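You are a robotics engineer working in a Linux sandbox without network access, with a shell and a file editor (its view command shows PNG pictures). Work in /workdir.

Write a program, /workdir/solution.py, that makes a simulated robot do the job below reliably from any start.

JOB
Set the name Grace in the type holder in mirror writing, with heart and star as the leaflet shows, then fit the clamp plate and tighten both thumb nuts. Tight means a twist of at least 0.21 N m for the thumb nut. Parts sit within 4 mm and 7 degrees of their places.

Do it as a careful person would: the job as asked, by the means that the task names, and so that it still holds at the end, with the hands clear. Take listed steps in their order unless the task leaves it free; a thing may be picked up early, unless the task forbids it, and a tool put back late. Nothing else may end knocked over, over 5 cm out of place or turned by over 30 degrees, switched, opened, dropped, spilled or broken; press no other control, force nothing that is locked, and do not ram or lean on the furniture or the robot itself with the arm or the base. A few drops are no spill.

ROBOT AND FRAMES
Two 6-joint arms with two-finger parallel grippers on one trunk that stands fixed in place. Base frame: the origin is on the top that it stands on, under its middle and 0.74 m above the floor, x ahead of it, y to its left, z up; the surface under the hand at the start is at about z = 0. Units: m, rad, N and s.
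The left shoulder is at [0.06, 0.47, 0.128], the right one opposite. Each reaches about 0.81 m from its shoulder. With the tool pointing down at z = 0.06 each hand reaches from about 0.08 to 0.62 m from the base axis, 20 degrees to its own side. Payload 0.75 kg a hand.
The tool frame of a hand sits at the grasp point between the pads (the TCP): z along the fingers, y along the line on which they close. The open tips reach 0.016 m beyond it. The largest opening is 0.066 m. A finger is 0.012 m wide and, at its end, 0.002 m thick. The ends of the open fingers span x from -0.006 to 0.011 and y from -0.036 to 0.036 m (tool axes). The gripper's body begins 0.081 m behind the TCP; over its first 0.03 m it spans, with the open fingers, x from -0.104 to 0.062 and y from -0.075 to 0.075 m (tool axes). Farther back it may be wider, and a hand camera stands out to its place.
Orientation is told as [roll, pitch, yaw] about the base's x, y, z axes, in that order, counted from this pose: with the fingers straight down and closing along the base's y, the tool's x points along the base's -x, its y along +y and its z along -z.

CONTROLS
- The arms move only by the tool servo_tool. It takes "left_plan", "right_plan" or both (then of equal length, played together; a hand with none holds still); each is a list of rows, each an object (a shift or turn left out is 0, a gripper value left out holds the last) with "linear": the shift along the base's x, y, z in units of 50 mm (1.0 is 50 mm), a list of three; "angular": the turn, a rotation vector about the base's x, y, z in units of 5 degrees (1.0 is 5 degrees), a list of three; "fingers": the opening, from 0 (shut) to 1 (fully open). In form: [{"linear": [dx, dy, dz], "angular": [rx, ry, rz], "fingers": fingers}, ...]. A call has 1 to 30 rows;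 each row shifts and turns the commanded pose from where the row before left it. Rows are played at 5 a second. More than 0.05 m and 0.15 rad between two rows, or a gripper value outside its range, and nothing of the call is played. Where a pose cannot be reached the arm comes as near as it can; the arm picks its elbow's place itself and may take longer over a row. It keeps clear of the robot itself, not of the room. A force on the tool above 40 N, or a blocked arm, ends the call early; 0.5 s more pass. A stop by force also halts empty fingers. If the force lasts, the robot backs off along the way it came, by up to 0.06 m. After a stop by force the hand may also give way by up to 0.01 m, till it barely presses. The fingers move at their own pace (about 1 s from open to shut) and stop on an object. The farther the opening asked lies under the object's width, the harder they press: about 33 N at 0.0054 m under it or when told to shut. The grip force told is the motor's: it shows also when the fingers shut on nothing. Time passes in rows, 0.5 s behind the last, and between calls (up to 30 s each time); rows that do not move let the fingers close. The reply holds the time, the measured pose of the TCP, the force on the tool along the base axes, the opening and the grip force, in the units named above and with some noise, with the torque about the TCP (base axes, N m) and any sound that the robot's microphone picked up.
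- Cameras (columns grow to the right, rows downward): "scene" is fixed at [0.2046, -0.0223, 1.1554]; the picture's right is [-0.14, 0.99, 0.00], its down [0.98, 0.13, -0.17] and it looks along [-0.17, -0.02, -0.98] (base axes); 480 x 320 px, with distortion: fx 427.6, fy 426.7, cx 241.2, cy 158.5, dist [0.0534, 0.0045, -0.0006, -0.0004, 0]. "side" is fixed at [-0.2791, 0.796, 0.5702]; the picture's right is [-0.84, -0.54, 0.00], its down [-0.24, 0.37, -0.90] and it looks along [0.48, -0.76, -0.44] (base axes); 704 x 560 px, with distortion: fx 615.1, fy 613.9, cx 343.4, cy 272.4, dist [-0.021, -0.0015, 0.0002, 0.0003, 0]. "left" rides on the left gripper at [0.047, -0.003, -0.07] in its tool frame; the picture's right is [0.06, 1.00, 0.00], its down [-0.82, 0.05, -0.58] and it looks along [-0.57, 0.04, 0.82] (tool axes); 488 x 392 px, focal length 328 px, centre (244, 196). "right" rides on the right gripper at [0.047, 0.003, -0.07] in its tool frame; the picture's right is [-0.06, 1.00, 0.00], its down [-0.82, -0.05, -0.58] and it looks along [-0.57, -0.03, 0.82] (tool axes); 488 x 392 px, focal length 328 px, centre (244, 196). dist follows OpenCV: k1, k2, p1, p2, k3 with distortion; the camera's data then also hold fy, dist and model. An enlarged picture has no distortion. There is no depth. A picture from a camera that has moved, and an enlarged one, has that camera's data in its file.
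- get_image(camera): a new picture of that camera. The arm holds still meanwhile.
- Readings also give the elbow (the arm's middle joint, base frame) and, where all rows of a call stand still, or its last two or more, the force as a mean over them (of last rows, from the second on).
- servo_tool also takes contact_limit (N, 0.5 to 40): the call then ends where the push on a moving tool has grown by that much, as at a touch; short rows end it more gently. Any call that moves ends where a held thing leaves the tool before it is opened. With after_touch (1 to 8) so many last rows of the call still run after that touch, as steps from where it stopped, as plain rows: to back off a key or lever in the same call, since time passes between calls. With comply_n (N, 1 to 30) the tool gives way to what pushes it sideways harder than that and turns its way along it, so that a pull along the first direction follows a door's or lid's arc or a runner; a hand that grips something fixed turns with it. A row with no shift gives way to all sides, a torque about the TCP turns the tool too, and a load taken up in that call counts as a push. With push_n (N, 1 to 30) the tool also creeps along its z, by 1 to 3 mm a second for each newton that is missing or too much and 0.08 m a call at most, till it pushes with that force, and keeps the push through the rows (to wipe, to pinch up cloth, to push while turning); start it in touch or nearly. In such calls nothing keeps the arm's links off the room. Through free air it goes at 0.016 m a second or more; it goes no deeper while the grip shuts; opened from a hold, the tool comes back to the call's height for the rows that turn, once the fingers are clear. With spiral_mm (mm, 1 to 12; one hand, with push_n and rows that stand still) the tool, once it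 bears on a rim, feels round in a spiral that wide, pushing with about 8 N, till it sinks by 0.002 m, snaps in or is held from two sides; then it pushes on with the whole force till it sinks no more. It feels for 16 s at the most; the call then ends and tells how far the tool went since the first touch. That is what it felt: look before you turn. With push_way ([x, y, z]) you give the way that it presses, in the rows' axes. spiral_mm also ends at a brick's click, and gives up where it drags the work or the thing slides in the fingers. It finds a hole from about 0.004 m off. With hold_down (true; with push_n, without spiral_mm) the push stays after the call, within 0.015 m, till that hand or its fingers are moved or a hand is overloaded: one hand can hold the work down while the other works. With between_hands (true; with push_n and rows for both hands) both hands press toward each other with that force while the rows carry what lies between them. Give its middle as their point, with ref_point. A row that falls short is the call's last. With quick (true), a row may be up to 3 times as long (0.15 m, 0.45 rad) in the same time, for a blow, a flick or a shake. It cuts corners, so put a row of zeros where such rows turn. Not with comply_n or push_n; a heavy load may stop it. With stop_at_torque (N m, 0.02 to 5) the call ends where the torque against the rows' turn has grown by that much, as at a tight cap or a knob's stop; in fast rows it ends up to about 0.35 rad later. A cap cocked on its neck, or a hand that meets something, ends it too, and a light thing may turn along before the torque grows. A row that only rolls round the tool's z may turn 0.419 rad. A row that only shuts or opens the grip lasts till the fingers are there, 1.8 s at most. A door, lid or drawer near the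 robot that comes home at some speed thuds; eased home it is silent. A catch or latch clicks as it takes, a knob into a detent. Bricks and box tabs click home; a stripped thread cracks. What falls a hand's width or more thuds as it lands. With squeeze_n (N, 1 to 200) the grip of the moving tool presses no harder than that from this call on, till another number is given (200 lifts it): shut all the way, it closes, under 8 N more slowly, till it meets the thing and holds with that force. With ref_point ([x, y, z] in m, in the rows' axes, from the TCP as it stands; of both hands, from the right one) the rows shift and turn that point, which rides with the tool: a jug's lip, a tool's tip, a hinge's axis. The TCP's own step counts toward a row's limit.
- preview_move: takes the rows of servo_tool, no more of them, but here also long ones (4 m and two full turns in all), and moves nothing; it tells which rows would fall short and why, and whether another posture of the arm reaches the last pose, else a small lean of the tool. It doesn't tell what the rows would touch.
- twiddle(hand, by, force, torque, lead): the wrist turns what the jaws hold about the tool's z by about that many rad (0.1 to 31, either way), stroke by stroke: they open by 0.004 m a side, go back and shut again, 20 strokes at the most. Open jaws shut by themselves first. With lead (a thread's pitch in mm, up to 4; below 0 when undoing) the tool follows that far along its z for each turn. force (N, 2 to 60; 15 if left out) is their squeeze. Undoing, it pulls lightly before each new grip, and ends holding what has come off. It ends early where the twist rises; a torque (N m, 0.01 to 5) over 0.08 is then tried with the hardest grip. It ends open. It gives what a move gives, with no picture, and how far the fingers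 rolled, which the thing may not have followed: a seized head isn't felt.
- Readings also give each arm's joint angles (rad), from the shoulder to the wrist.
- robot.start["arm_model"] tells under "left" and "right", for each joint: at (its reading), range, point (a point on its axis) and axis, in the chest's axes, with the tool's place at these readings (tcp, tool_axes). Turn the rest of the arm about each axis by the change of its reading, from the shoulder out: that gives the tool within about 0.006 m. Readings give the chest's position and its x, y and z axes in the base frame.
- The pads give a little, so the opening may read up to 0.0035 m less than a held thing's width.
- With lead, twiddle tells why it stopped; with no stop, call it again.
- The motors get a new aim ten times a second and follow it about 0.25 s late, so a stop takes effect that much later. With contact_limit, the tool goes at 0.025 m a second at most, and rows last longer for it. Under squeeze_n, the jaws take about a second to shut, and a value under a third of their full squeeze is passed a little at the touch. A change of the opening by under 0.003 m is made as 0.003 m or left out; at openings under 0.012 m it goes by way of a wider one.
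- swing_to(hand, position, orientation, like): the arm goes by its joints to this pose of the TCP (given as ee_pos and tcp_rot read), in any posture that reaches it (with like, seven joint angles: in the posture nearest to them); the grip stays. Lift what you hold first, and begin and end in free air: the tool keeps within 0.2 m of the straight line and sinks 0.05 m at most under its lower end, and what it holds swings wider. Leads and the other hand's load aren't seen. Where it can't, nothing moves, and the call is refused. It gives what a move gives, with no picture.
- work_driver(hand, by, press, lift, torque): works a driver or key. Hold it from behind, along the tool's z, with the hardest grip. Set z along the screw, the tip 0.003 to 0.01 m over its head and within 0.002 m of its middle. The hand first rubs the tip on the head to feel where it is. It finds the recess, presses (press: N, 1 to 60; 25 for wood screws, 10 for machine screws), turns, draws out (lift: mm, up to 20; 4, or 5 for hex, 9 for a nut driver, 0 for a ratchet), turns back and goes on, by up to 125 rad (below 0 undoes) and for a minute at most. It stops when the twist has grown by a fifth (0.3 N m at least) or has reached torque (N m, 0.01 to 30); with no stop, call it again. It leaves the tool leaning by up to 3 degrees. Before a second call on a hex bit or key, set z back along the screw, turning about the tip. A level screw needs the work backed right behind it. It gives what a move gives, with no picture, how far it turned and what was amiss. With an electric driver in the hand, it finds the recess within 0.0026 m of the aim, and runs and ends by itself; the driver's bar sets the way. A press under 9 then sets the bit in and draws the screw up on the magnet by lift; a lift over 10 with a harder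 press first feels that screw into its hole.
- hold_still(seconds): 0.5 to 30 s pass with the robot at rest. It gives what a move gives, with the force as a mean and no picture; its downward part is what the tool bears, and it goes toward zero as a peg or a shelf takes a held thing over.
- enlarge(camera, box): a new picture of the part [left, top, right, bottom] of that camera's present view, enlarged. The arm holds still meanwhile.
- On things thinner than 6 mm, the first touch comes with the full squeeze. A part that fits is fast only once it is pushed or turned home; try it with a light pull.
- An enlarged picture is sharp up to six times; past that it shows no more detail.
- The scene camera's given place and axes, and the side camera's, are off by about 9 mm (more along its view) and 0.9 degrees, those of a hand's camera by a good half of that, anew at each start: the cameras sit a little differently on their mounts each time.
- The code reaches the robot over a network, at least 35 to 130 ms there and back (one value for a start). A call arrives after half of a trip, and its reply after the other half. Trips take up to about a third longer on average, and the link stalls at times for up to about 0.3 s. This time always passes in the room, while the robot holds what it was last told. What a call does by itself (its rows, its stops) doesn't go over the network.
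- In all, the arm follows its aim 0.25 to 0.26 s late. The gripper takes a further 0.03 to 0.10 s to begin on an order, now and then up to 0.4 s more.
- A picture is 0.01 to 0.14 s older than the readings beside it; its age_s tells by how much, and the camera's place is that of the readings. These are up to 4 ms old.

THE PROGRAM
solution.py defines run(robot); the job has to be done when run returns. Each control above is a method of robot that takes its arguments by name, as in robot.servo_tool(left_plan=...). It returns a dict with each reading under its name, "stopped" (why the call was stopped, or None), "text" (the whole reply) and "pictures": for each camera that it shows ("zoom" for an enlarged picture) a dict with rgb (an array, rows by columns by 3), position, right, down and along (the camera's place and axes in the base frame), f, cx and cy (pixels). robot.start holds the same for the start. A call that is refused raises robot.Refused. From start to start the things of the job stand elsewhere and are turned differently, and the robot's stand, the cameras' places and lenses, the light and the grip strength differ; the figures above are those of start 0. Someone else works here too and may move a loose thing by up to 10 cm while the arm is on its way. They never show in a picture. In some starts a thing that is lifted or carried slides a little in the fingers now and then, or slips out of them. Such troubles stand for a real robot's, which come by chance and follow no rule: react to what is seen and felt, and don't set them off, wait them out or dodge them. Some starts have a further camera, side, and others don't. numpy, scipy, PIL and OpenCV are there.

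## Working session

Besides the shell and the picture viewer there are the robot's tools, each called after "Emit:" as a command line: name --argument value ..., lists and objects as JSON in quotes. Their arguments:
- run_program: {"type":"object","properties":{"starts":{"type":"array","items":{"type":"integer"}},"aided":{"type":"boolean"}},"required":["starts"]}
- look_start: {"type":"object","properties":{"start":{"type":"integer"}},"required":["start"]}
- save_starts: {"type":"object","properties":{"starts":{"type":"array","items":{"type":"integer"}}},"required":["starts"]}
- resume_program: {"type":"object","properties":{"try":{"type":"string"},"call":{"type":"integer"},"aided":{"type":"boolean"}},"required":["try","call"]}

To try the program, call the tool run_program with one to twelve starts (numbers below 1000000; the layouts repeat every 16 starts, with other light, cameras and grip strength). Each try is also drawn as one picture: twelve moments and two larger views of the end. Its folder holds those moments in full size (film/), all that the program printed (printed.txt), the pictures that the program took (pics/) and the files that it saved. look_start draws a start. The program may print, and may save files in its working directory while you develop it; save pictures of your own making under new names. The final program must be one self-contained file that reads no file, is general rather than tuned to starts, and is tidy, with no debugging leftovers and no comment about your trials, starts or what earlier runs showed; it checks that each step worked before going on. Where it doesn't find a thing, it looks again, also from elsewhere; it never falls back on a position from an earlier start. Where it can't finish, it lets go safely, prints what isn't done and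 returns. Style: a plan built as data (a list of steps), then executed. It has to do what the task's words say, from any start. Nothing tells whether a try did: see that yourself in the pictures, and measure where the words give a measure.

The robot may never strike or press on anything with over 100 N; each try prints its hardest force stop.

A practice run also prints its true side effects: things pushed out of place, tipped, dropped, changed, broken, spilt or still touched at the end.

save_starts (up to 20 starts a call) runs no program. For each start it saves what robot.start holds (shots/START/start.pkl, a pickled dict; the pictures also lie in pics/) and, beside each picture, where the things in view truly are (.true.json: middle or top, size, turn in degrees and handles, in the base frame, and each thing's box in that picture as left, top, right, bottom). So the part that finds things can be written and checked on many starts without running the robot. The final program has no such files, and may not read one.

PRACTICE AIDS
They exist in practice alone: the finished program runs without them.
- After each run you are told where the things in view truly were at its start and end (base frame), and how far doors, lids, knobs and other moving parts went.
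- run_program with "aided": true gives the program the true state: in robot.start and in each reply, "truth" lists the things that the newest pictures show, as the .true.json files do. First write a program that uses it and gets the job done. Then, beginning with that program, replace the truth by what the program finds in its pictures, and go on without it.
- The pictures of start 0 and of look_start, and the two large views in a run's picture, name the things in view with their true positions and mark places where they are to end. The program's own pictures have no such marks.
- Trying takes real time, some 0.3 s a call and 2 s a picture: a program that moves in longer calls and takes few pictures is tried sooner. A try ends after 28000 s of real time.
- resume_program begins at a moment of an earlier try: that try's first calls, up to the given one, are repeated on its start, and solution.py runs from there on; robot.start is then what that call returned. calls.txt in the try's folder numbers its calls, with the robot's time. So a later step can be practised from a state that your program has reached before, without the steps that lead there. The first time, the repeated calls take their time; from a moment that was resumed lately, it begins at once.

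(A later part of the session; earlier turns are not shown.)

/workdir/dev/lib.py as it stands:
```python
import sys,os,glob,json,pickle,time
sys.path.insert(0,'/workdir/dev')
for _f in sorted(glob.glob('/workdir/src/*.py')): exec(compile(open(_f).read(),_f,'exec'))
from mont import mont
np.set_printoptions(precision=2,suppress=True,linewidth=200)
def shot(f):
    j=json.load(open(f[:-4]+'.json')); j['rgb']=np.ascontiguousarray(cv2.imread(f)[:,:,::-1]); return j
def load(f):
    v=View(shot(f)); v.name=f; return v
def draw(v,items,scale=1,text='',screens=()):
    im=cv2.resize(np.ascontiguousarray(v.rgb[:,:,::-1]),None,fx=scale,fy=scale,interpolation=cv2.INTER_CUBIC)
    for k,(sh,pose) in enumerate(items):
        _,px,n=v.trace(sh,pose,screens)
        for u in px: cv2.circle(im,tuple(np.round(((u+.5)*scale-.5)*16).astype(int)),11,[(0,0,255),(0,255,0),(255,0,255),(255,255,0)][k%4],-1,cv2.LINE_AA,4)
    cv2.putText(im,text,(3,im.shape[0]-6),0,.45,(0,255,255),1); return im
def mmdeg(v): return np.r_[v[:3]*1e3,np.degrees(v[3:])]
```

Emit:
run_program --starts '[140,141,142,143,144,145,146,147,148,149,150,151]'

```text
start 140: the program ran to its end; ended at 1188 s after 942 calls; force stops 0; side effects: none; picture: runs/048_start140/film.png
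truly, at the start (base frame, m): star type middle [0.156, 0.092, 0.017], turned -112.0 degrees; letter e type middle [0.246, 0.174, 0.017], turned -115.0 degrees; letter c type middle [0.252, 0.053, 0.017], turned -112.0 degrees; letter a type middle [0.294, 0.154, 0.017], turned -115.0 degrees; letter r type middle [0.198, 0.194, 0.017], turned -115.0 degrees; letter g type middle [0.225, 0.123, 0.017], turned -109.0 degrees; heart type middle [0.177, 0.143, 0.017], turned -109.0 degrees; clamp plate middle [0.349, -0.218, 0.012], turned 80.0 degrees; thumb nut middle [0.103, -0.179, 0.008], turned -106.0 degrees; thumb nut middle [0.263, -0.166, 0.008], turned -64.0 degrees; letter b type middle [0.273, 0.104, 0.017], turned -109.0 degrees; type holder middle [0.2, -0.263, 0.024], turned -90.0 degrees; type case middle [0.225, 0.123, 0.004], turned -112.0 degrees; letter k type middle [0.204, 0.072, 0.017], turned -112.0 degrees; leaflet middle [0.544, -0.234, 0.133], turned -91.0 degrees; plate rest middle [0.31, -0.37, 0.007], turned -90.0 degrees
truly, at the end (base frame, m): star type middle [0.2, -0.147, 0.03], turned -90.0 degrees; letter e type middle [0.2, -0.165, 0.03], turned -90.0 degrees; letter c type middle [0.2, -0.181, 0.03], turned -90.0 degrees; letter a type middle [0.2, -0.198, 0.03], turned -90.0 degrees; letter r type middle [0.2, -0.216, 0.03], turned -90.0 degrees; letter g type middle [0.2, -0.234, 0.03], turned -90.0 degrees; heart type middle [0.2, -0.253, 0.03], turned -90.0 degrees; clamp plate middle [0.2, -0.2, 0.029], turned 90.0 degrees; thumb nut middle [0.2, -0.103, 0.039], turned 92.0 degrees; thumb nut middle [0.199, -0.298, 0.039], turned 168.0 degrees; type holder middle [0.2, -0.263, 0.024], turned -90.0 degrees; plate rest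 middle [0.31, -0.37, 0.007], turned -90.0 degrees; type case middle [0.225, 0.123, 0.004], turned -112.0 degrees; letter b type middle [0.273, 0.104, 0.017], turned -109.0 degrees; letter k type middle [0.204, 0.072, 0.017], turned -112.0 degrees; leaflet middle [0.544, -0.234, 0.133], turned -91.0 degrees
70 t88 ## set the type star: the right arm was stopped: stopped in row 5 (right hand): the held thing left the tool; the commanded pose is now the measured one
942 t1188 ## Done.
calls 943 time 1187.5 cpu 71.1

start 141: the program ran to its end; ended at 709 s after 608 calls; force stops 0; side effects: none; picture: runs/048_start141/film.png
truly, at the start (base frame, m): star type middle [0.233, -0.003, 0.017], turned -59.0 degrees; letter e type middle [0.221, 0.119, 0.017], turned -62.0 degrees; letter c type middle [0.322, 0.051, 0.017], turned -59.0 degrees; letter a type middle [0.266, 0.145, 0.017], turned -62.0 degrees; letter r type middle [0.177, 0.092, 0.017], turned -62.0 degrees; letter g type middle [0.25, 0.071, 0.017], turned -56.0 degrees; heart type middle [0.205, 0.045, 0.017], turned -56.0 degrees; clamp plate middle [0.433, -0.333, 0.016], turned 76.0 degrees; thumb nut middle [0.207, -0.167, 0.008], turned 159.0 degrees; thumb nut middle [0.204, -0.456, 0.008], turned 60.0 degrees; letter b type middle [0.294, 0.098, 0.017], turned -56.0 degrees; letter k type middle [0.278, 0.024, 0.017], turned -59.0 degrees; type holder middle [0.3, -0.263, 0.024], turned -90.0 degrees; type case middle [0.25, 0.071, 0.004], turned -59.0 degrees; plate rest middle [0.454, -0.314, 0.007], turned -91.0 degrees; leaflet middle [0.614, -0.282, 0.133], turned -92.0 degrees
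truly, at the end (base frame, m): star type middle [0.301, -0.146, 0.03], turned -90.0 degrees; letter e type middle [0.301, -0.164, 0.03], turned -90.0 degrees; letter c type middle [0.3, -0.179, 0.03], turned -90.0 degrees; letter a type middle [0.301, -0.197, 0.03], turned -90.0 degrees; letter r type middle [0.301, -0.215, 0.03], turned -90.0 degrees; letter g type middle [0.304, -0.242, 0.034], turned -91.0 degrees; heart type middle [0.205, 0.045, 0.017], turned -56.0 degrees; clamp plate middle [0.433, -0.333, 0.016], turned 76.0 degrees; thumb nut middle [0.207, -0.167, 0.008], turned 159.0 degrees; thumb nut middle [0.204, -0.456, 0.008], turned 60.0 degrees; type holder middle [0.3, -0.262, 0.024], turned -90.0 degrees; letter b type middle [0.294, 0.098, 0.017], turned -56.0 degrees; type case middle [0.25, 0.071, 0.004], turned -59.0 degrees; plate rest middle [0.454, -0.314, 0.007], turned -91.0 degrees; letter k type middle [0.278, 0.024, 0.017], turned -59.0 degrees; leaflet middle [0.614, -0.282, 0.133], turned -92.0 degrees
317 t364 ## set the type G: the right arm was stopped: stopped in row 4 (right hand): the held thing left the tool; the commanded pose is now the measured one
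350 t403 ## set the type G: G is not where it was
382 t441 ## set the type G: G is not where it was
414 t478 ## set the type G: G is not where it was
446 t515 ## set the type G: G is not where it was
478 t552 ## set the type G: G is not where it was
510 t589 ## set the type G: G is not where it was
542 t627 ## set the type G: G is not where it was
574 t665 ## set the type G: G is not where it was
606 t704 ## set the type G: G is not where it was
608 t709 ## Not done: set the type G; measure the gap that is left; set the type heart; measure the row; fit the clamp plate; screw on the far nut; screw on the near nut; tighten the far nut; tighten the near nut
calls 609 time 708.6 cpu 89.2

start 142: the program ran to its end; ended at 1092 s after 909 calls; force stops 0; side effects: none; picture: runs/048_start142/film.png
truly, at the start (base frame, m): star type middle [0.179, 0.005, 0.017], turned -88.0 degrees; letter e type middle [0.226, 0.118, 0.017], turned -91.0 degrees; letter c type middle [0.283, 0.01, 0.017], turned -88.0 degrees; letter a type middle [0.278, 0.12, 0.017], turned -91.0 degrees; letter r type middle [0.174, 0.115, 0.017], turned -91.0 degrees; letter g type middle [0.228, 0.063, 0.017], turned -85.0 degrees; heart type middle [0.176, 0.06, 0.017], turned -85.0 degrees; clamp plate middle [0.427, -0.072, 0.003], turned 95.0 degrees; thumb nut middle [0.122, -0.114, 0.008], turned -29.0 degrees; thumb nut middle [0.132, -0.359, 0.008], turned 171.0 degrees; letter b type middle [0.28, 0.065, 0.017], turned -85.0 degrees; letter k type middle [0.231, 0.008, 0.017], turned -88.0 degrees; type case middle [0.228, 0.063, 0.004], turned -88.0 degrees; type holder middle [0.3, -0.263, 0.024], turned -90.0 degrees; leaflet middle [0.627, -0.191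, 0.133], turned -86.0 degrees; plate rest middle [0.41, -0.37, 0.007], turned -90.0 degrees
truly, at the end (base frame, m): star type middle [0.299, -0.147, 0.03], turned -90.0 degrees; letter e type middle [0.299, -0.165, 0.03], turned -90.0 degrees; letter c type middle [0.299, -0.18, 0.03], turned -90.0 degrees; letter a type middle [0.299, -0.198, 0.03], turned -90.0 degrees; letter r type middle [0.299, -0.216, 0.03], turned -90.0 degrees; letter g type middle [0.299, -0.234, 0.03], turned -90.0 degrees; heart type middle [0.299, -0.253, 0.03], turned -90.0 degrees; clamp plate middle [0.299, -0.201, 0.029], turned 90.0 degrees; thumb nut middle [0.3, -0.103, 0.039], turned 174.0 degrees; thumb nut middle [0.3, -0.298, 0.039], turned -173.0 degrees; type holder middle [0.3, -0.263, 0.024], turned -90.0 degrees; plate rest middle [0.41, -0.37, 0.007], turned -90.0 degrees; type case middle [0.228, 0.063, 0.004], turned -88.0 degrees; letter b type middle [0.28, 0.065, 0.017], turned -85.0 degrees; letter k type middle [0.231, 0.008, 0.017], turned -88.0 degrees
679 t774 ## screw on the near nut: cannot find near nut
909 t1092 ## Done.
calls 910 time 1092.4 cpu 109.1

start 143: the program ran to its end; ended at 1290 s after 1058 calls; force stops 0; side effects: none; picture: runs/048_start143/film.png
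truly, at the start (base frame, m): star type middle [0.181, 0.047, 0.017], turned -54.0 degrees; letter e type middle [0.159, 0.167, 0.017], turned -57.0 degrees; letter c type middle [0.265, 0.108, 0.017], turned -54.0 degrees; letter a type middle [0.201, 0.197, 0.017], turned -57.0 degrees; letter r type middle [0.117, 0.136, 0.017], turned -57.0 degrees; letter g type middle [0.191, 0.122, 0.017], turned -51.0 degrees; heart type middle [0.149, 0.092, 0.017], turned -51.0 degrees; clamp plate middle [0.371, -0.339, 0.016], turned -77.0 degrees; thumb nut middle [0.308, -0.179, 0.008], turned 97.0 degrees; thumb nut middle [0.168, -0.321, 0.008], turned 164.0 degrees; letter b type middle [0.233, 0.153, 0.017], turned -51.0 degrees; letter k type middle [0.223, 0.077, 0.017], turned -54.0 degrees; type case middle [0.191, 0.122, 0.004], turned -54.0 degrees; type holder middle [0.25, -0.213, 0.024], turned -90.0 degrees; plate rest middle [0.38, -0.262, 0.007], turned -97.0 degrees; leaflet middle [0.567, -0.14, 0.133], turned -94.0 degrees
truly, at the end (base frame, m): star type middle [0.25, -0.096, 0.03], turned -90.0 degrees; letter e type middle [0.25, -0.114, 0.03], turned -90.0 degrees; letter c type middle [0.25, -0.13, 0.03], turned -90.0 degrees; letter a type middle [0.25, -0.147, 0.03], turned -90.0 degrees; letter r type middle [0.25, -0.165, 0.03], turned -90.0 degrees; letter g type middle [0.25, -0.183, 0.03], turned -90.0 degrees; heart type middle [0.25, -0.202, 0.03], turned -90.0 degrees; clamp plate middle [0.25, -0.15, 0.029], turned -90.0 degrees; thumb nut middle [0.249, -0.247, 0.039], turned -54.0 degrees; thumb nut middle [0.249, -0.052, 0.039], turned 111.0 degrees; type holder middle [0.249, -0.212, 0.024], turned -90.0 degrees; letter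 b type middle [0.236, 0.149, 0.017], turned -41.0 degrees; type case middle [0.191, 0.122, 0.004], turned -54.0 degrees; plate rest middle [0.381, -0.262, 0.007], turned -97.0 degrees; letter k type middle [0.223, 0.077, 0.017], turned -54.0 degrees; leaflet middle [0.567, -0.14, 0.133], turned -94.0 degrees
184 t203 ## set the type A: the left arm was stopped: stopped in row 4 (left hand): the held thing left the tool; the commanded pose is now the measured one
223 t252 ## set the type A: the left arm was stopped: stopped in row 6 (left hand): the held thing left the tool; the commanded pose is now the measured one
262 t306 ## set the type A: A on its end is not where it was
294 t351 ## set the type A: A on its end is not where it was
524 t657 ## set the type G: the left arm was stopped: stopped in row 8 (left hand): the held thing left the tool; the commanded pose is now the measured one
1058 t1290 ## Done.
calls 1059 time 1289.6 cpu 104.4

start 144: the program ran to its end; ended at 554 s after 414 calls; force stops 0; side effects: none; picture: runs/048_start144/film.png
truly, at the start (base frame, m): star type middle [0.094, 0.135, 0.017], turned -64.0 degrees; letter e type middle [0.092, 0.256, 0.017], turned -67.0 degrees; letter c type middle [0.187, 0.18, 0.017], turned -64.0 degrees; letter a type middle [0.139, 0.279, 0.017], turned -67.0 degrees; letter r type middle [0.046, 0.234, 0.017], turned -67.0 degrees; letter g type middle [0.117, 0.207, 0.017], turned -61.0 degrees; heart type middle [0.07, 0.184, 0.017], turned -61.0 degrees; clamp plate middle [-0.099, -0.104, 0.003], turned 4.0 degrees; thumb nut middle [0.219, 0.017, 0.008], turned -115.0 degrees; thumb nut middle [-0.035, -0.212, 0.008], turned -129.0 degrees; foil reel middle [0.45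, -0.72, 0.03], turned -83.0 degrees; leaflet middle [0.361, -0.172, 0.133], turned -91.0 degrees; plate rest middle [0.21, -0.27, 0.007], turned -90.0 degrees; letter b type middle [0.163, 0.23, 0.017], turned -61.0 degrees; notebook middle [0.45, 0.52, 0.007], turned -97.0 degrees; type case middle [0.117, 0.207, 0.004], turned -64.0 degrees
truly, at the end (base frame, m): star type middle [0.231, -0.037, 0.012], turned -89.0 degrees; letter e type middle [0.092, 0.256, 0.017], turned -67.0 degrees; letter c type middle [0.187, 0.18, 0.017], turned -64.0 degrees; letter a type middle [0.139, 0.279, 0.017], turned -67.0 degrees; letter r type middle [0.046, 0.234, 0.017], turned -67.0 degrees; letter g type middle [0.117, 0.207, 0.017], turned -61.0 degrees; heart type middle [0.07, 0.184, 0.017], turned -61.0 degrees; clamp plate middle [-0.099, -0.104, 0.003], turned 4.0 degrees; thumb nut middle [0.219, 0.017, 0.008], turned -115.0 degrees; thumb nut middle [-0.035, -0.212, 0.008], turned -129.0 degrees; letter b type middle [0.163, 0.23, 0.017], turned -61.0 degrees; plate rest middle [0.21, -0.27, 0.007], turned -90.0 degrees; type case middle [0.117, 0.207, 0.004], turned -64.0 degrees; letter k type middle [0.141, 0.157, 0.017], turned -64.0 degrees; leaflet middle [0.361, -0.172, 0.133], turned -91.0 degrees; type holder middle [0.1, -0.163, 0.024], turned -90.0 degrees
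77 t92 ## set the type star: the right arm was stopped: stopped in row 4 (right hand): the held thing left the tool; the commanded pose is now the measured one
115 t139 ## set the type star: star is not where it was
152 t190 ## set the type star: star is not where it was
189 t240 ## set the type star: star is not where it was
226 t291 ## set the type star: star is not where it was
263 t342 ## set the type star: star is not where it was
300 t393 ## set the type star: star is not where it was
337 t443 ## set the type star: star is not where it was
374 t493 ## set the type star: star is not where it was
411 t544 ## set the type star: star is not where it was
414 t554 ## Not done: set the type star; set the type E; set the type C; set the type A; set the type R; set the type G; measure the gap that is left; set the type heart; measure the row; fit the clamp plate; screw on th
calls 415 time 554.0 cpu 76.5

start 145: the program ran to its end; ended at 1233 s after 992 calls; force stops 0; side effects: none; picture: runs/048_start145/film.png
truly, at the start (base frame, m): star type middle [0.237, 0.039, 0.017], turned -94.0 degrees; letter e type middle [0.297, 0.145, 0.017], turned -97.0 degrees; letter c type middle [0.341, 0.031, 0.017], turned -94.0 degrees; letter a type middle [0.349, 0.141, 0.017], turned -97.0 degrees; letter r type middle [0.246, 0.149, 0.017], turned -97.0 degrees; letter g type middle [0.293, 0.09, 0.017], turned -91.0 degrees; heart type middle [0.241, 0.094, 0.017], turned -91.0 degrees; clamp plate middle [0.43, -0.334, 0.016], turned 63.0 degrees; thumb nut middle [0.209, -0.381, 0.008], turned 22.0 degrees; thumb nut middle [0.137, -0.309, 0.008], turned -105.0 degrees; type holder middle [0.3, -0.263, 0.024], turned -90.0 degrees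; plate rest middle [0.432, -0.247, 0.007], turned -97.0 degrees; letter k type middle [0.289, 0.035, 0.017], turned -94.0 degrees; letter b type middle [0.345, 0.086, 0.017], turned -91.0 degrees; type case middle [0.293, 0.09, 0.004], turned -94.0 degrees; leaflet middle [0.632, -0.19, 0.133], turned -94.0 degrees
truly, at the end (base frame, m): star type middle [0.3, -0.147, 0.03], turned -90.0 degrees; letter e type middle [0.3, -0.165, 0.03], turned -90.0 degrees; letter c type middle [0.3, -0.18, 0.03], turned -90.0 degrees; letter a type middle [0.3, -0.198, 0.03], turned -90.0 degrees; letter r type middle [0.3, -0.216, 0.03], turned -90.0 degrees; letter g type middle [0.3, -0.234, 0.03], turned -90.0 degrees; heart type middle [0.3, -0.253, 0.03], turned -90.0 degrees; clamp plate middle [0.301, -0.2, 0.029], turned 90.0 degrees; thumb nut middle [0.3, -0.298, 0.039], turned -10.0 degrees; thumb nut middle [0.3, -0.103, 0.039], turned 154.0 degrees; type holder middle [0.3, -0.263, 0.024], turned -90.0 degrees; type case middle [0.293, 0.09, 0.004], turned -94.0 degrees; plate rest middle [0.432, -0.248, 0.007], turned -97.0 degrees; letter b type middle [0.345, 0.086, 0.017], turned -91.0 degrees; letter k type middle [0.289, 0.035, 0.017], turned -94.0 degrees
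309 t362 ## set the type G: the right arm was stopped: stopped in row 6 (right hand): the held thing left the tool; the commanded pose is now the measured one
405 t493 ## set the type G: the left arm was stopped: stopped in row 10 (left hand): the held thing left the tool; the commanded pose is now the measured one
992 t1233 ## Done.
calls 993 time 1233.0 cpu 94.4

start 146: the program ran to its end; ended at 1007 s after 870 calls; force stops 0; side effects: none; picture: runs/048_start146/film.png
truly, at the start (base frame, m): star type middle [0.174, 0.104, 0.017], turned -66.0 degrees; letter e type middle [0.176, 0.226, 0.017], turned -69.0 degrees; letter c type middle [0.269, 0.147, 0.017], turned -66.0 degrees; letter a type middle [0.224, 0.247, 0.017], turned -69.0 degrees; letter r type middle [0.129, 0.205, 0.017], turned -69.0 degrees; letter g type middle [0.199, 0.176, 0.017], turned -63.0 degrees; heart type middle [0.151, 0.155, 0.017], turned -63.0 degrees; clamp plate middle [0.436, -0.331, 0.011], turned -69.0 degrees; thumb nut middle [0.225, -0.171, 0.008], turned 163.0 degrees; thumb nut middle [0.39, -0.143, 0.008], turned 34.0 degrees; type holder middle [0.3, -0.163, 0.024], turned -90.0 degrees; letter b type middle [0.246, 0.197, 0.017], turned -63.0 degrees; letter k type middle [0.221, 0.126, 0.017], turned -66.0 degrees; leaflet middle [0.628, -0.167, 0.133], turned -86.0 degrees; plate rest middle [0.409, -0.288, 0.007], turned -78.0 degrees; type case middle [0.199, 0.176, 0.004], turned -66.0 degrees
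truly, at the end (base frame, m): star type middle [0.3, -0.047, 0.03], turned -90.0 degrees; letter e type middle [0.3, -0.065, 0.03], turned -90.0 degrees; letter c type middle [0.3, -0.08, 0.03], turned -90.0 degrees; letter a type middle [0.3, -0.098, 0.03], turned -90.0 degrees; letter r type middle [0.3, -0.116, 0.03], turned -90.0 degrees; letter g type middle [0.3, -0.134, 0.03], turned -90.0 degrees; heart type middle [0.3, -0.154, 0.03], turned -90.0 degrees; clamp plate middle [0.3, -0.1, 0.029], turned -90.0 degrees; thumb nut middle [0.3, -0.198, 0.039], turned 47.0 degrees; thumb nut middle [0.3, -0.003, 0.039], turned -72.0 degrees; letter b type middle [0.246, 0.197, 0.017], turned -63.0 degrees; type case middle [0.199, 0.176, 0.004], turned -66.0 degrees; letter k type middle [0.221, 0.126, 0.017], turned -66.0 degrees; type holder middle [0.3, -0.163, 0.024], turned -90.0 degrees; plate rest middle [0.409, -0.288, 0.007], turned -78.0 degrees
66 t79 ## set the type star: star is not where it was
870 t1007 ## Done.
calls 871 time 1007.0 cpu 53.8

start 147: the program ran to its end; ended at 621 s after 495 calls; force stops 2, the hardest at 57 N; side effects: none; picture: runs/048_start147/film.png
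truly, at the start (base frame, m): star type middle [0.178, 0.11, 0.017], turned -118.0 degrees; letter e type middle [0.275, 0.184, 0.017], turned -121.0 degrees; letter c type middle [0.27, 0.062, 0.017], turned -118.0 degrees; letter a type middle [0.321, 0.159, 0.017], turned -121.0 degrees; letter r type middle [0.229, 0.208, 0.017], turned -121.0 degrees; letter g type middle [0.25, 0.135, 0.017], turned -115.0 degrees; heart type middle [0.204, 0.159, 0.017], turned -115.0 degrees; clamp plate middle [0.339, -0.271, 0.017], turned -101.0 degrees; thumb nut middle [0.131, -0.365, 0.008], turned 163.0 degrees; thumb nut middle [0.423, -0.184, 0.008], turned 30.0 degrees; letter b type middle [0.296, 0.111, 0.017], turned -115.0 degrees; type holder middle [0.25, -0.213, 0.024], turned -90.0 degrees; type case middle [0.25, 0.135, 0.004], turned -118.0 degrees; letter k type middle [0.224, 0.086, 0.017], turned -118.0 degrees; plate rest middle [0.339, -0.271, 0.007], turned -101.0 degrees; leaflet middle [0.569, -0.225, 0.133], turned -90.0 degrees
truly, at the end (base frame, m): star type middle [0.25, -0.096, 0.03], turned -90.0 degrees; letter e type middle [0.25, -0.114, 0.03], turned -90.0 degrees; letter c type middle [0.25, -0.13, 0.03], turned -90.0 degrees; letter a type middle [0.25, -0.147, 0.03], turned -90.0 degrees; letter r type middle [0.25, -0.165, 0.03], turned -90.0 degrees; letter g type middle [0.25, -0.183, 0.03], turned -90.0 degrees; heart type middle [0.25, -0.202, 0.03], turned -90.0 degrees; clamp plate middle [0.343, -0.272, 0.017], turned -101.0 degrees; thumb nut middle [0.131, -0.365, 0.008], turned 163.0 degrees; thumb nut middle [0.423, -0.184, 0.008], turned 30.0 degrees; type holder middle [0.25, -0.212, 0.024], turned -90.0 degrees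; plate rest middle [0.339, -0.271, 0.007], turned -101.0 degrees; type case middle [0.25, 0.135, 0.004], turned -118.0 degrees; letter b type middle [0.296, 0.111, 0.017], turned -115.0 degrees; letter k type middle [0.224, 0.086, 0.017], turned -118.0 degrees; leaflet middle [0.569, -0.225, 0.133], turned -90.0 degrees
408 t522 ## fit the clamp plate: the right hand does not come to rest over plate
419 t533 ## fit the clamp plate: the right hand does not come to rest over plate
428 t543 ## fit the clamp plate: the right hand does not come to rest over plate
437 t553 ## fit the clamp plate: the right hand does not come to rest over plate
446 t563 ## fit the clamp plate: the right hand does not come to rest over plate
455 t573 ## fit the clamp plate: the right hand does not come to rest over plate
464 t583 ## fit the clamp plate: the right hand does not come to rest over plate
472 t592 ## fit the clamp plate: the right arm was stopped: stopped in row 10 (right hand): the force on the tool passed its limit at 40 N (the readings are from after the stop); the commanded pose is now the measured on
483 t604 ## fit the clamp plate: the right arm was stopped: stopped in row 3 (right hand): the force on the tool passed its limit at 57 N (the readings are from after the stop); the commanded pose is now the measured one
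493 t615 ## fit the clamp plate: the right hand does not come to rest over plate
495 t620 ## Not done: fit the clamp plate; screw on the far nut; screw on the near nut; tighten the far nut; tighten the near nut
calls 496 time 620.5 cpu 36.4

start 148: the program ran to its end; ended at 1148 s after 941 calls; force stops 0; side effects: none; picture: runs/048_start148/film.png
truly, at the start (base frame, m): star type middle [0.135, 0.094, 0.017], turned -83.0 degrees; letter e type middle [0.174, 0.209, 0.017], turned -86.0 degrees; letter c type middle [0.238, 0.106, 0.017], turned -83.0 degrees; letter a type middle [0.226, 0.215, 0.017], turned -86.0 degrees; letter r type middle [0.123, 0.203, 0.017], turned -86.0 degrees; letter g type middle [0.181, 0.154, 0.017], turned -80.0 degrees; heart type middle [0.129, 0.148, 0.017], turned -80.0 degrees; clamp plate middle [0.327, -0.387, 0.011], turned -89.0 degrees; thumb nut middle [0.176, -0.331, 0.008], turned -6.0 degrees; thumb nut middle [0.374, -0.129, 0.008], turned 11.0 degrees; letter b type middle [0.232, 0.16, 0.017], turned -80.0 degrees; type holder middle [0.25, -0.213, 0.024], turned -90.0 degrees; letter k type middle [0.187, 0.1, 0.017], turned -83.0 degrees; type case middle [0.181, 0.154, 0.004], turned -83.0 degrees; leaflet middle [0.579, -0.151, 0.133], turned -86.0 degrees; plate rest middle [0.36, -0.32, 0.007], turned -90.0 degrees
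truly, at the end (base frame, m): star type middle [0.25, -0.097, 0.03], turned -90.0 degrees; letter e type middle [0.25, -0.115, 0.03], turned -90.0 degrees; letter c type middle [0.25, -0.131, 0.03], turned -90.0 degrees; letter a type middle [0.25, -0.148, 0.03], turned -90.0 degrees; letter r type middle [0.25, -0.166, 0.03], turned -90.0 degrees; letter g type middle [0.25, -0.184, 0.03], turned -90.0 degrees; heart type middle [0.25, -0.203, 0.03], turned -90.0 degrees; clamp plate middle [0.25, -0.15, 0.029], turned -90.0 degrees; thumb nut middle [0.249, -0.053, 0.039], turned -72.0 degrees; thumb nut middle [0.25, -0.248, 0.039], turned -112.0 degrees; type holder middle [0.25, -0.213, 0.024], turned -90.0 degrees; letter b type middle [0.232, 0.16, 0.017], turned -80.0 degrees; type case middle [0.181, 0.154, 0.004], turned -83.0 degrees; plate rest middle [0.36, -0.32, 0.007], turned -90.0 degrees; letter k type middle [0.187, 0.1, 0.017], turned -83.0 degrees; leaflet middle [0.579, -0.151, 0.133], turned -86.0 degrees
133 t153 ## set the type E: the right arm was stopped: stopped in row 5 (right hand): the held thing left the tool; the commanded pose is now the measured one
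941 t1148 ## Done.
calls 942 time 1148.3 cpu 71.2

start 149: the program ran to its end; ended at 979 s after 824 calls; force stops 0; side effects: none; picture: runs/048_start149/film.png
truly, at the start (base frame, m): star type middle [0.157, 0.084, 0.017], turned -103.0 degrees; letter e type middle [0.232, 0.18, 0.017], turned -106.0 degrees; letter c type middle [0.259, 0.061, 0.017], turned -103.0 degrees; letter a type middle [0.283, 0.168, 0.017], turned -106.0 degrees; letter r type middle [0.181, 0.191, 0.017], turned -106.0 degrees; letter g type middle [0.22, 0.126, 0.017], turned -100.0 degrees; heart type middle [0.169, 0.137, 0.017], turned -100.0 degrees; clamp plate middle [0.291, -0.335, 0.016], turned -76.0 degrees; thumb nut middle [0.038, -0.32, 0.008], turned -103.0 degrees; thumb nut middle [0.231, -0.166, 0.008], turned -53.0 degrees; leaflet middle [0.474, -0.148, 0.133], turned -86.0 degrees; letter b type middle [0.271, 0.115, 0.017], turned -100.0 degrees; type case middle [0.22, 0.126, 0.004], turned -103.0 degrees; letter k type middle [0.208, 0.072, 0.017], turned -103.0 degrees; plate rest middle [0.302, -0.249, 0.007], turned -87.0 degrees; type holder middle [0.15, -0.213, 0.024], turned -90.0 degrees
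truly, at the end (base frame, m): star type middle [0.151, -0.096, 0.03], turned -90.0 degrees; letter e type middle [0.15, -0.114, 0.03], turned -90.0 degrees; letter c type middle [0.15, -0.129, 0.03], turned -90.0 degrees; letter a type middle [0.15, -0.147, 0.03], turned -90.0 degrees; letter r type middle [0.15, -0.165, 0.03], turned -90.0 degrees; letter g type middle [0.15, -0.183, 0.03], turned -90.0 degrees; heart type middle [0.15, -0.202, 0.03], turned -90.0 degrees; clamp plate middle [0.151, -0.149, 0.029], turned -90.0 degrees; thumb nut middle [0.15, -0.052, 0.039], turned -52.0 degrees; thumb nut middle [0.149, -0.247, 0.039], turned -172.0 degrees; type holder middle [0.15, -0.212, 0.024], turned -90.0 degrees; plate rest middle [0.302, -0.249, 0.007], turned -87.0 degrees; type case middle [0.22, 0.126, 0.004], turned -103.0 degrees; letter b type middle [0.271, 0.115, 0.017], turned -100.0 degrees; letter k type middle [0.208, 0.072, 0.017], turned -103.0 degrees; leaflet middle [0.474, -0.148, 0.133], turned -86.0 degrees
88 t105 ## set the type E: E is not where it was
824 t980 ## Done.
calls 825 time 979.5 cpu 52.2

start 150: the program ran to its end; ended at 1779 s after 1630 calls; force stops 0; side effects: none; picture: runs/048_start150/film.png
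truly, at the start (base frame, m): star type middle [0.213, 0.08, 0.017], turned -111.0 degrees; letter e type middle [0.3, 0.165, 0.017], turned -114.0 degrees; letter c type middle [0.31, 0.044, 0.017], turned -111.0 degrees; letter a type middle [0.349, 0.147, 0.017], turned -114.0 degrees; letter r type middle [0.252, 0.183, 0.017], turned -114.0 degrees; letter g type middle [0.281, 0.114, 0.017], turned -108.0 degrees; heart type middle [0.232, 0.132, 0.017], turned -108.0 degrees; clamp plate middle [0.354, -0.367, 0.016], turned 103.0 degrees; thumb nut middle [0.086, -0.197, 0.008], turned 130.0 degrees; thumb nut middle [0.424, -0.107, 0.008], turned 77.0 degrees; letter b type middle [0.33, 0.095, 0.017], turned -108.0 degrees; type case middle [0.281, 0.114, 0.004], turned -111.0 degrees; letter k type middle [0.262, 0.062, 0.017], turned -111.0 degrees; type holder middle [0.25, -0.213, 0.024], turned -90.0 degrees; leaflet middle [0.566, -0.262, 0.133], turned -86.0 degrees; plate rest middle [0.333, -0.337, 0.007], turned -97.0 degrees
truly, at the end (base frame, m): star type middle [0.251, -0.096, 0.03], turned -90.0 degrees; letter e type middle [0.251, -0.113, 0.03], turned -90.0 degrees; letter c type middle [0.251, -0.129, 0.03], turned -90.0 degrees; letter a type middle [0.349, 0.147, 0.017], turned -114.0 degrees; letter r type middle [0.252, 0.183, 0.017], turned -114.0 degrees; letter g type middle [0.281, 0.114, 0.017], turned -108.0 degrees; heart type middle [0.232, 0.132, 0.017], turned -108.0 degrees; clamp plate middle [0.354, -0.367, 0.016], turned 103.0 degrees; thumb nut middle [0.086, -0.197, 0.008], turned 130.0 degrees; thumb nut middle [0.424, -0.107, 0.008], turned 77.0 degrees; type holder middle [0.25, -0.212, 0.024], turned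 -90.0 degrees; plate rest middle [0.333, -0.337, 0.007], turned -97.0 degrees; type case middle [0.281, 0.114, 0.004], turned -111.0 degrees; letter b type middle [0.33, 0.095, 0.017], turned -108.0 degrees; letter k type middle [0.262, 0.062, 0.017], turned -111.0 degrees; leaflet middle [0.566, -0.262, 0.133], turned -86.0 degrees
332 t378 ## set the type A: cannot find A
476 t530 ## set the type A: cannot find A
620 t688 ## set the type A: cannot find A
764 t841 ## set the type A: cannot find A
908 t990 ## set the type A: cannot find A
1052 t1142 ## set the type A: cannot find A
1196 t1296 ## set the type A: cannot find A
1340 t1449 ## set the type A: cannot find A
1484 t1606 ## set the type A: cannot find A
1628 t1765 ## set the type A: cannot find A
1630 t1779 ## Not done: set the type A; set the type R; set the type G; measure the gap that is left; set the type heart; measure the row; fit the clamp plate; screw on the far nut; screw on the near nut; tighten the far
calls 1631 time 1779.3 cpu 579.4

start 151: the program ran to its end; ended at 994 s after 771 calls; force stops 0; side effects: none; picture: runs/048_start151/film.png
truly, at the start (base frame, m): star type middle [0.211, 0.08, 0.017], turned -104.0 degrees; letter e type middle [0.288, 0.174, 0.017], turned -107.0 degrees; letter c type middle [0.312, 0.055, 0.017], turned -104.0 degrees; letter a type middle [0.338, 0.162, 0.017], turned -107.0 degrees; letter r type middle [0.237, 0.186, 0.017], turned -107.0 degrees; letter g type middle [0.275, 0.121, 0.017], turned -101.0 degrees; heart type middle [0.224, 0.133, 0.017], turned -101.0 degrees; clamp plate middle [0.379, -0.292, 0.011], turned 87.0 degrees; thumb nut middle [0.203, -0.265, 0.008], turned 57.0 degrees; thumb nut middle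 [0.123, -0.281, 0.008], turned -15.0 degrees; type holder middle [0.3, -0.263, 0.024], turned -90.0 degrees; letter b type middle [0.325, 0.109, 0.017], turned -101.0 degrees; type case middle [0.275, 0.121, 0.004], turned -104.0 degrees; letter k type middle [0.262, 0.067, 0.017], turned -104.0 degrees; leaflet middle [0.592, -0.203, 0.133], turned -93.0 degrees; plate rest middle [0.41, -0.37, 0.007], turned -90.0 degrees
truly, at the end (base frame, m): star type middle [0.3, -0.147, 0.03], turned -90.0 degrees; letter e type middle [0.3, -0.165, 0.03], turned -90.0 degrees; letter c type middle [0.3, -0.18, 0.03], turned -90.0 degrees; letter a type middle [0.3, -0.198, 0.03], turned -90.0 degrees; letter r type middle [0.3, -0.216, 0.03], turned -90.0 degrees; letter g type middle [0.3, -0.234, 0.03], turned -90.0 degrees; heart type middle [0.3, -0.252, 0.03], turned -90.0 degrees; clamp plate middle [0.299, -0.2, 0.029], turned 90.0 degrees; thumb nut middle [0.299, -0.298, 0.039], turned -58.0 degrees; thumb nut middle [0.3, -0.103, 0.039], turned -112.0 degrees; type holder middle [0.3, -0.263, 0.024], turned -90.0 degrees; type case middle [0.275, 0.121, 0.004], turned -104.0 degrees; letter b type middle [0.325, 0.109, 0.017], turned -101.0 degrees; plate rest middle [0.41, -0.37, 0.007], turned -90.0 degrees; letter k type middle [0.262, 0.067, 0.017], turned -104.0 degrees; leaflet middle [0.592, -0.203, 0.133], turned -93.0 degrees
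771 t994 ## Done.
calls 772 time 994.1 cpu 45.4
```

```bash
cd /workdir; cat dev/tr.sh; cat dev/show.py; W=230 dev/tr.sh 048_start141 | awk '$1>=300 && $1<=400' | cut -c1-260
```

```text
#!/bin/sh
# brief trace: tr.sh RUN [pattern to drop]
grep -v -E "${2:- go | roll | enter |swing_to}" /workdir/runs/$1*/trace.txt | sed 's/\[.A., .*\] unsure/unsure/' | cut -c1-${W:-170}
# python3 dev/show.py RUN [first last [scale cols]] : list fits; overlay pictures
from lib import *
def getshape(n): return SHAPES[n] if n in SHAPES else globals()[n]
def loadrun(d):
    L,N=pickle.load(open(d+'/log.pkl','rb')); F=[f for f in sorted(glob.glob(d+'/pics/*.png'),key=lambda f:int(os.path.basename(f).split('_')[0])) if not os.path.basename(f).startswith('000')]
    I=[i for i,l in enumerate(L) if l[0] in('get_image','enlarge') and 'refused' not in l[2]]
    return L,[n for n in N if isinstance(n,dict) and n['kind']=='fit'],dict(zip(I,F[-len(I):]))
if __name__=='__main__':
    d=glob.glob('runs/'+sys.argv[1]+'*')[0]; L,N,P=loadrun(d); a,b=(int(sys.argv[2]),int(sys.argv[3])) if len(sys.argv)>3 else (0,9999)
    sc=float(sys.argv[4]) if len(sys.argv)>4 else 1; cols=int(sys.argv[5]) if len(sys.argv)>5 else 4; ims=[]
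    for i in sorted(P):
        if not a<=i<=b: continue
        v=load(P[i]); ns=[n for n in N if n['call']==i]
        if ns: v.clear=cv2.imdecode(ns[0]['clear'],0)
        im=cv2.resize(np.ascontiguousarray(v.rgb[:,:,::-1]),None,fx=sc,fy=sc,interpolation=cv2.INTER_CUBIC)
        for k,n in enumerate(ns):
            f=Fit(*n['fit']); print(i,n['shape'],round(f.share,2),f.count,mmdeg(untwist(invert(n['guess'])@f.pose)),'sig',mmdeg(np.sqrt(np.diag(n['doubt']))).round(1),round(n['cpu'],1))
            _,px,_=v.trace(getshape(n['shape']),f.pose,[(getshape(s),p) for s,p in n['screens']])
            for u in px: cv2.circle(im,tuple(np.round(((u+.5)*sc-.5)*16).astype(int)),10,[(0,0,255),(0,255,0),(255,0,255),(255,255,0)][k%4],-1,cv2.LINE_AA,4)
        cv2.putText(im,'%d '%i+' '.join('%s %.2f'%(n['shape'],n['fit'][1]) for n in ns[:5]),(3,im.shape[0]-6),0,.45,(0,255,255),1); ims.append(im)
    if ims: mont(ims[:16],'tmp/a.png',cols,1)
304 t346   put_down left [0.9, -0.5, -0.6]
314 t358   pick right G True [  -1.3   -0.1  -29.4   -0.5    0.6 -179.8] 0.0202
316 t362   hover G0.94 HO0.81 A0.38 R0.00 rowX [-53.9 -36.1 -20.   -2.2  16. ]
317 t364   ! servo_tool stopped in row 4 (right hand): the held thing left the tool; the commanded pose is now the measured one []
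317 t364 ## set the type G: the right arm was stopped: stopped in row 4 (right hand): the held thing left the tool; the commanded pose is now the measured one
345 t383   take_in unsure set() room [0.05 0.15] [array([ 0.15, -0.04]), array([0.39, 0.32])] 
350 t403 ## set the type G: G is not where it was
377 t420   take_in unsure set() room [0.05 0.15] [array([ 0.15, -0.04]), array([0.39, 0.32])] 
382 t441 ## set the type G: G is not where it was
```

```bash
cd /workdir && awk '$1>=60 && $1<=160' runs/048_start144/trace.txt | cut -c1-260; echo; awk '$1>=395' runs/048_start147/trace.txt | cut -c1-220
```

```text
62 t75   put_down left [0.6, -1.8, 1.0]
67 t82   go r star [-1.   0.  44.8] miss [ 1.2  0.4 -6.2 -0.5 -0.9  0.1] F [1.0, 3.1, -0.3] st0.84
69 t84   go r star [-1.   0.  44.8] miss [ 0.2  0.9  0.1 -0.1  0.1  0.1] F [0.9, 3.2, -0.5] st0.80
71 t85   go r star [-1.   0.  28.2] miss [ 1.6 -1.1  0.5  0.2  0.1  0. ] F [-0.4, -1.3, -0.2] st0.85
73 t87   go r star [-1.   0.  28.2] miss [ 1.  -0.3 -0.  -0.2 -0.3 -0.1] F [-0.6, -3.1, -1.0] st0.84
76 t90   pick right star True [  -0.4   -0.   -28.2    0.7    0.1 -179.9] 0.0202
77 t92   ! servo_tool stopped in row 4 (right hand): the held thing left the tool; the commanded pose is now the measured one []
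77 t92 ## set the type star: the right arm was stopped: stopped in row 4 (right hand): the held thing left the tool; the commanded pose is now the measured one
81 t96   ! swing_to None []
110 t111   take_in ['A', 'B', 'C', 'E', 'G', 'K', 'R', 'far nut', 'heart', 'holder', 'near nut', 'plate', 'spot', 'star', 'yard'] unsure set() room [0.02 0.16] [array([ 0.26, -0.  ]), array([0.37, 0.27])] 
115 t139 ## set the type star: star is not where it was
147 t162   take_in ['A', 'B', 'C', 'E', 'G', 'K', 'R', 'far nut', 'heart', 'holder', 'near nut', 'plate', 'spot', 'star', 'yard'] unsure set() room [0.02 0.16] [array([ 0.26, -0.  ]), array([0.37, 0.27])] 
152 t190 ## set the type star: star is not where it was

395 t502   go r holder [49.   1.5 -8. ] miss [ 0.8 -0.9 -0.5 -0.6  1.4  0. ] F [-2.0, -4.8, 0.2] he0.61 he0.71 HO0.90 R0.93 G0.90
399 t505   check heart [-1.1  0.6 -0.5 -0.1  0.1  0.1] he0.71
399 t505 STEP measure the row
401 t510   hover st0.91 E0.73 C0.68 A0.65 R0.78 G0.75 he0.82 HO0.93 rowX [-54.6 -36.8 -20.7  -3.   15.1  33.   52.3]
403 t512   hover st0.95 E0.73 C0.77 A0.59 R0.65 G0.69 he0.78 HO0.93 rowX [-54.6 -36.8 -20.8  -3.1  15.   33.   52.2]
403 t512 STEP fit the clamp plate
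408 t522   go r plate [ 2.   0.  26.8] miss [ 3.9 -2.8  5.9  2.7 -1.2  1.2] F [1.7, -3.2, 13.9] PL0.70
408 t522 ## fit the clamp plate: the right hand does not come to rest over plate
417 t532   go r plate [ 2.   0.  26.8] miss [ 2.  -5.5  4.9 -0.3 -0.6  0.6] F [-1.2, -3.1, 11.7] PL0.71
419 t533   go r plate [ 2.   0.  26.8] miss [ 2.1 -5.6  4.9 -0.7 -0.9  0.4] F [-3.9, -5.6, 27.5] PL0.69
419 t533 ## fit the clamp plate: the right hand does not come to rest over plate
428 t543   go r plate [ 2.   0.  26.8] miss [ 2.5 -4.8  5.5 -0.6 -0.7  0.2] F [-5.0, -2.1, 16.0] PL0.59
428 t543 ## fit the clamp plate: the right hand does not come to rest over plate
437 t553   go r plate [ 2.   0.  26.8] miss [ 1.5 -3.3  5.7 -0.7 -0.4  0.6] F [-11.2, -7.6, 18.7] PL0.58
437 t553 ## fit the clamp plate: the right hand does not come to rest over plate
446 t563   go r plate [ 2.   0.  26.8] miss [-0.2 -1.9  6.9 -0.4 -0.1  0.6] F [-14.9, -7.4, 21.2] PL0.58
446 t563 ## fit the clamp plate: the right hand does not come to rest over plate
455 t573   go r plate [ 2.   0.  26.8] miss [-0.5 -1.2  7.3 -0.3 -0.4  0.9] F [-17.5, -7.9, 22.4] PL0.60
455 t573 ## fit the clamp plate: the right hand does not come to rest over plate
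464 t583   go r plate [ 2.   0.  26.8] miss [ 0.9 -2.4  6.3 -0.4 -0.5  0.2] F [-13.8, -6.0, 20.0] PL0.57
464 t583 ## fit the clamp plate: the right hand does not come to rest over plate
472 t592   ! servo_tool stopped in row 10 (right hand): the force on the tool passed its limit at 40 N (the readings are from after the stop); the commanded pose is now the measured one []
472 t592 ## fit the clamp plate: the right arm was stopped: stopped in row 10 (right hand): the force on the tool passed its limit at 40 N (the readings are from after the stop); the commanded pose is now the measured on
476 t596   ! swing_to None []
482 t603   go r plate [ 2.   0.  26.8] miss [ 2.9 -3.3  5.9 -0.6 -0.4  0.4] F [-4.8, -1.3, 5.0] PL0.59
483 t604   ! servo_tool stopped in row 3 (right hand): the force on the tool passed its limit at 57 N (the readings are from after the stop); the commanded pose is now the measured one []
483 t604 ## fit the clamp plate: the right arm was stopped: stopped in row 3 (right hand): the force on the tool passed its limit at 57 N (the readings are from after the stop); the commanded pose is now the measured one
487 t608   ! swing_to None []
493 t615   go r plate [ 2.   0.  26.8] miss [ 1.4 -2.5  5.7 -0.6 -0.2  0.4] F [-10.9, -5.4, 14.8] PL0.59
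493 t615 ## fit the clamp plate: the right hand does not come to rest over plate
493 t615 STEP clear the hands
495 t620 ## Not done: fit the clamp plate; screw on the far nut; screw on the near nut; tighten the far nut; tighten the near nut
```

```bash
cd /workdir && python3 dev/show.py 048_start141 316 350 1 3 | tail -30; cp tmp/a.png tmp/a141.png; python3 dev/show.py 048_start144 112 116 1 3; cp tmp/a.png tmp/a144.png;  python3 dev/show.py 048_start147 404 419 1 3; cp tmp/a.png tmp/a147.png; ls runs/048_start141/pics | sed -n 150,200p | tr '\n' ' '
```

```text
316 G 0.94 161 [ 0.09  0.01  0.06  0.02 -0.12  0.18] sig [0.4 0.2 0.4 1.  1.8 1.4] 0.0
316 HOLDER 0.81 198 [ 1.09 -0.01  0.91  0.01  0.34  0.13] sig [1.1 1.2 1.  0.3 0.3 0.4] 0.2
316 A 0.38 43 [ 0.13  0.11 -0.17 -0.04  0.07 -0.01] sig [0.3 0.2 0.5 0.4 0.4 0.3] 0.0
316 R 0.0 0 [0. 0. 0. 0. 0. 0.] sig [0.4 0.3 0.7 0.5 0.5 0.5] 0.0
350 G 0.43 106 [-2.94 -0.47  0.6   3.19 -0.45  2.34] sig [3.7 3.7 2.3 3.  3.  2.6] 0.1
350 G 0.43 107 [-3.01 -0.47  0.55  3.15 -0.24  2.25] sig [4.8 4.9 3.8 3.1 3.1 2.6] 0.1
115 star 0.3 76 [-1.21  4.25  0.95 -1.91 -0.4  -1.08] sig [4.5 4.8 2.4 3.1 3.1 2.8] 0.1
115 star 0.3 76 [-0.8   4.21  1.63 -1.94 -0.74 -1.07] sig [5.5 5.7 3.9 3.1 3.1 2.8] 0.1
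406 PLATE 0.84 259 [  6.21  -1.75 -10.95 -34.61  -0.34   0.59] sig [ 4.2  4.5  5.1 14.   3.   2.6] 1.1
408 PLATE 0.7 209 [-2.34 -5.62  2.2  -2.52  0.05 -0.08] sig [1.7 1.7 1.6 1.1 0.8 0.5] 0.3
415 PLATE 0.67 198 [ 0.01 -0.17  0.1   0.04  0.04 -0.05] sig [1.  0.6 0.6 0.7 0.4 0.3] 0.0
417 PLATE 0.71 213 [ 0.1   0.15 -0.61 -0.1  -0.15  0.04] sig [0.8 0.5 0.6 0.6 0.4 0.2] 0.0
419 PLATE 0.69 202 [ 0.02  0.1  -0.14 -0.08 -0.06  0.02] sig [0.5 0.2 0.3 0.6 0.3 0.2] 0.0
169_right.png 172_right.json 172_right.png 175_right.json 175_right.png 177_right.json 177_right.png 179_right.json 179_right.png 182_right.json 182_right.png 184_right.json 184_right.png 186_right.json 186_right.png 188_right.json 188_right.png 190_right.json 190_right.png 192_right.json 192_right.png 194_right.json 194_right.png 197_right.json 197_right.png 200_right.json 200_right.png 201_right.json 201_right.png 205_left.json 205_left.png 208_left.json 208_left.png 210_left.json 210_left.png 212_left.json 212_left.png 215_left.json 215_left.png 218_left.json 218_left.png 228_right.json 228_right.png 230_right.json 230_right.png 232_right.json 232_right.png 234_right.json 234_right.png 236_right.json 236_right.png 
```

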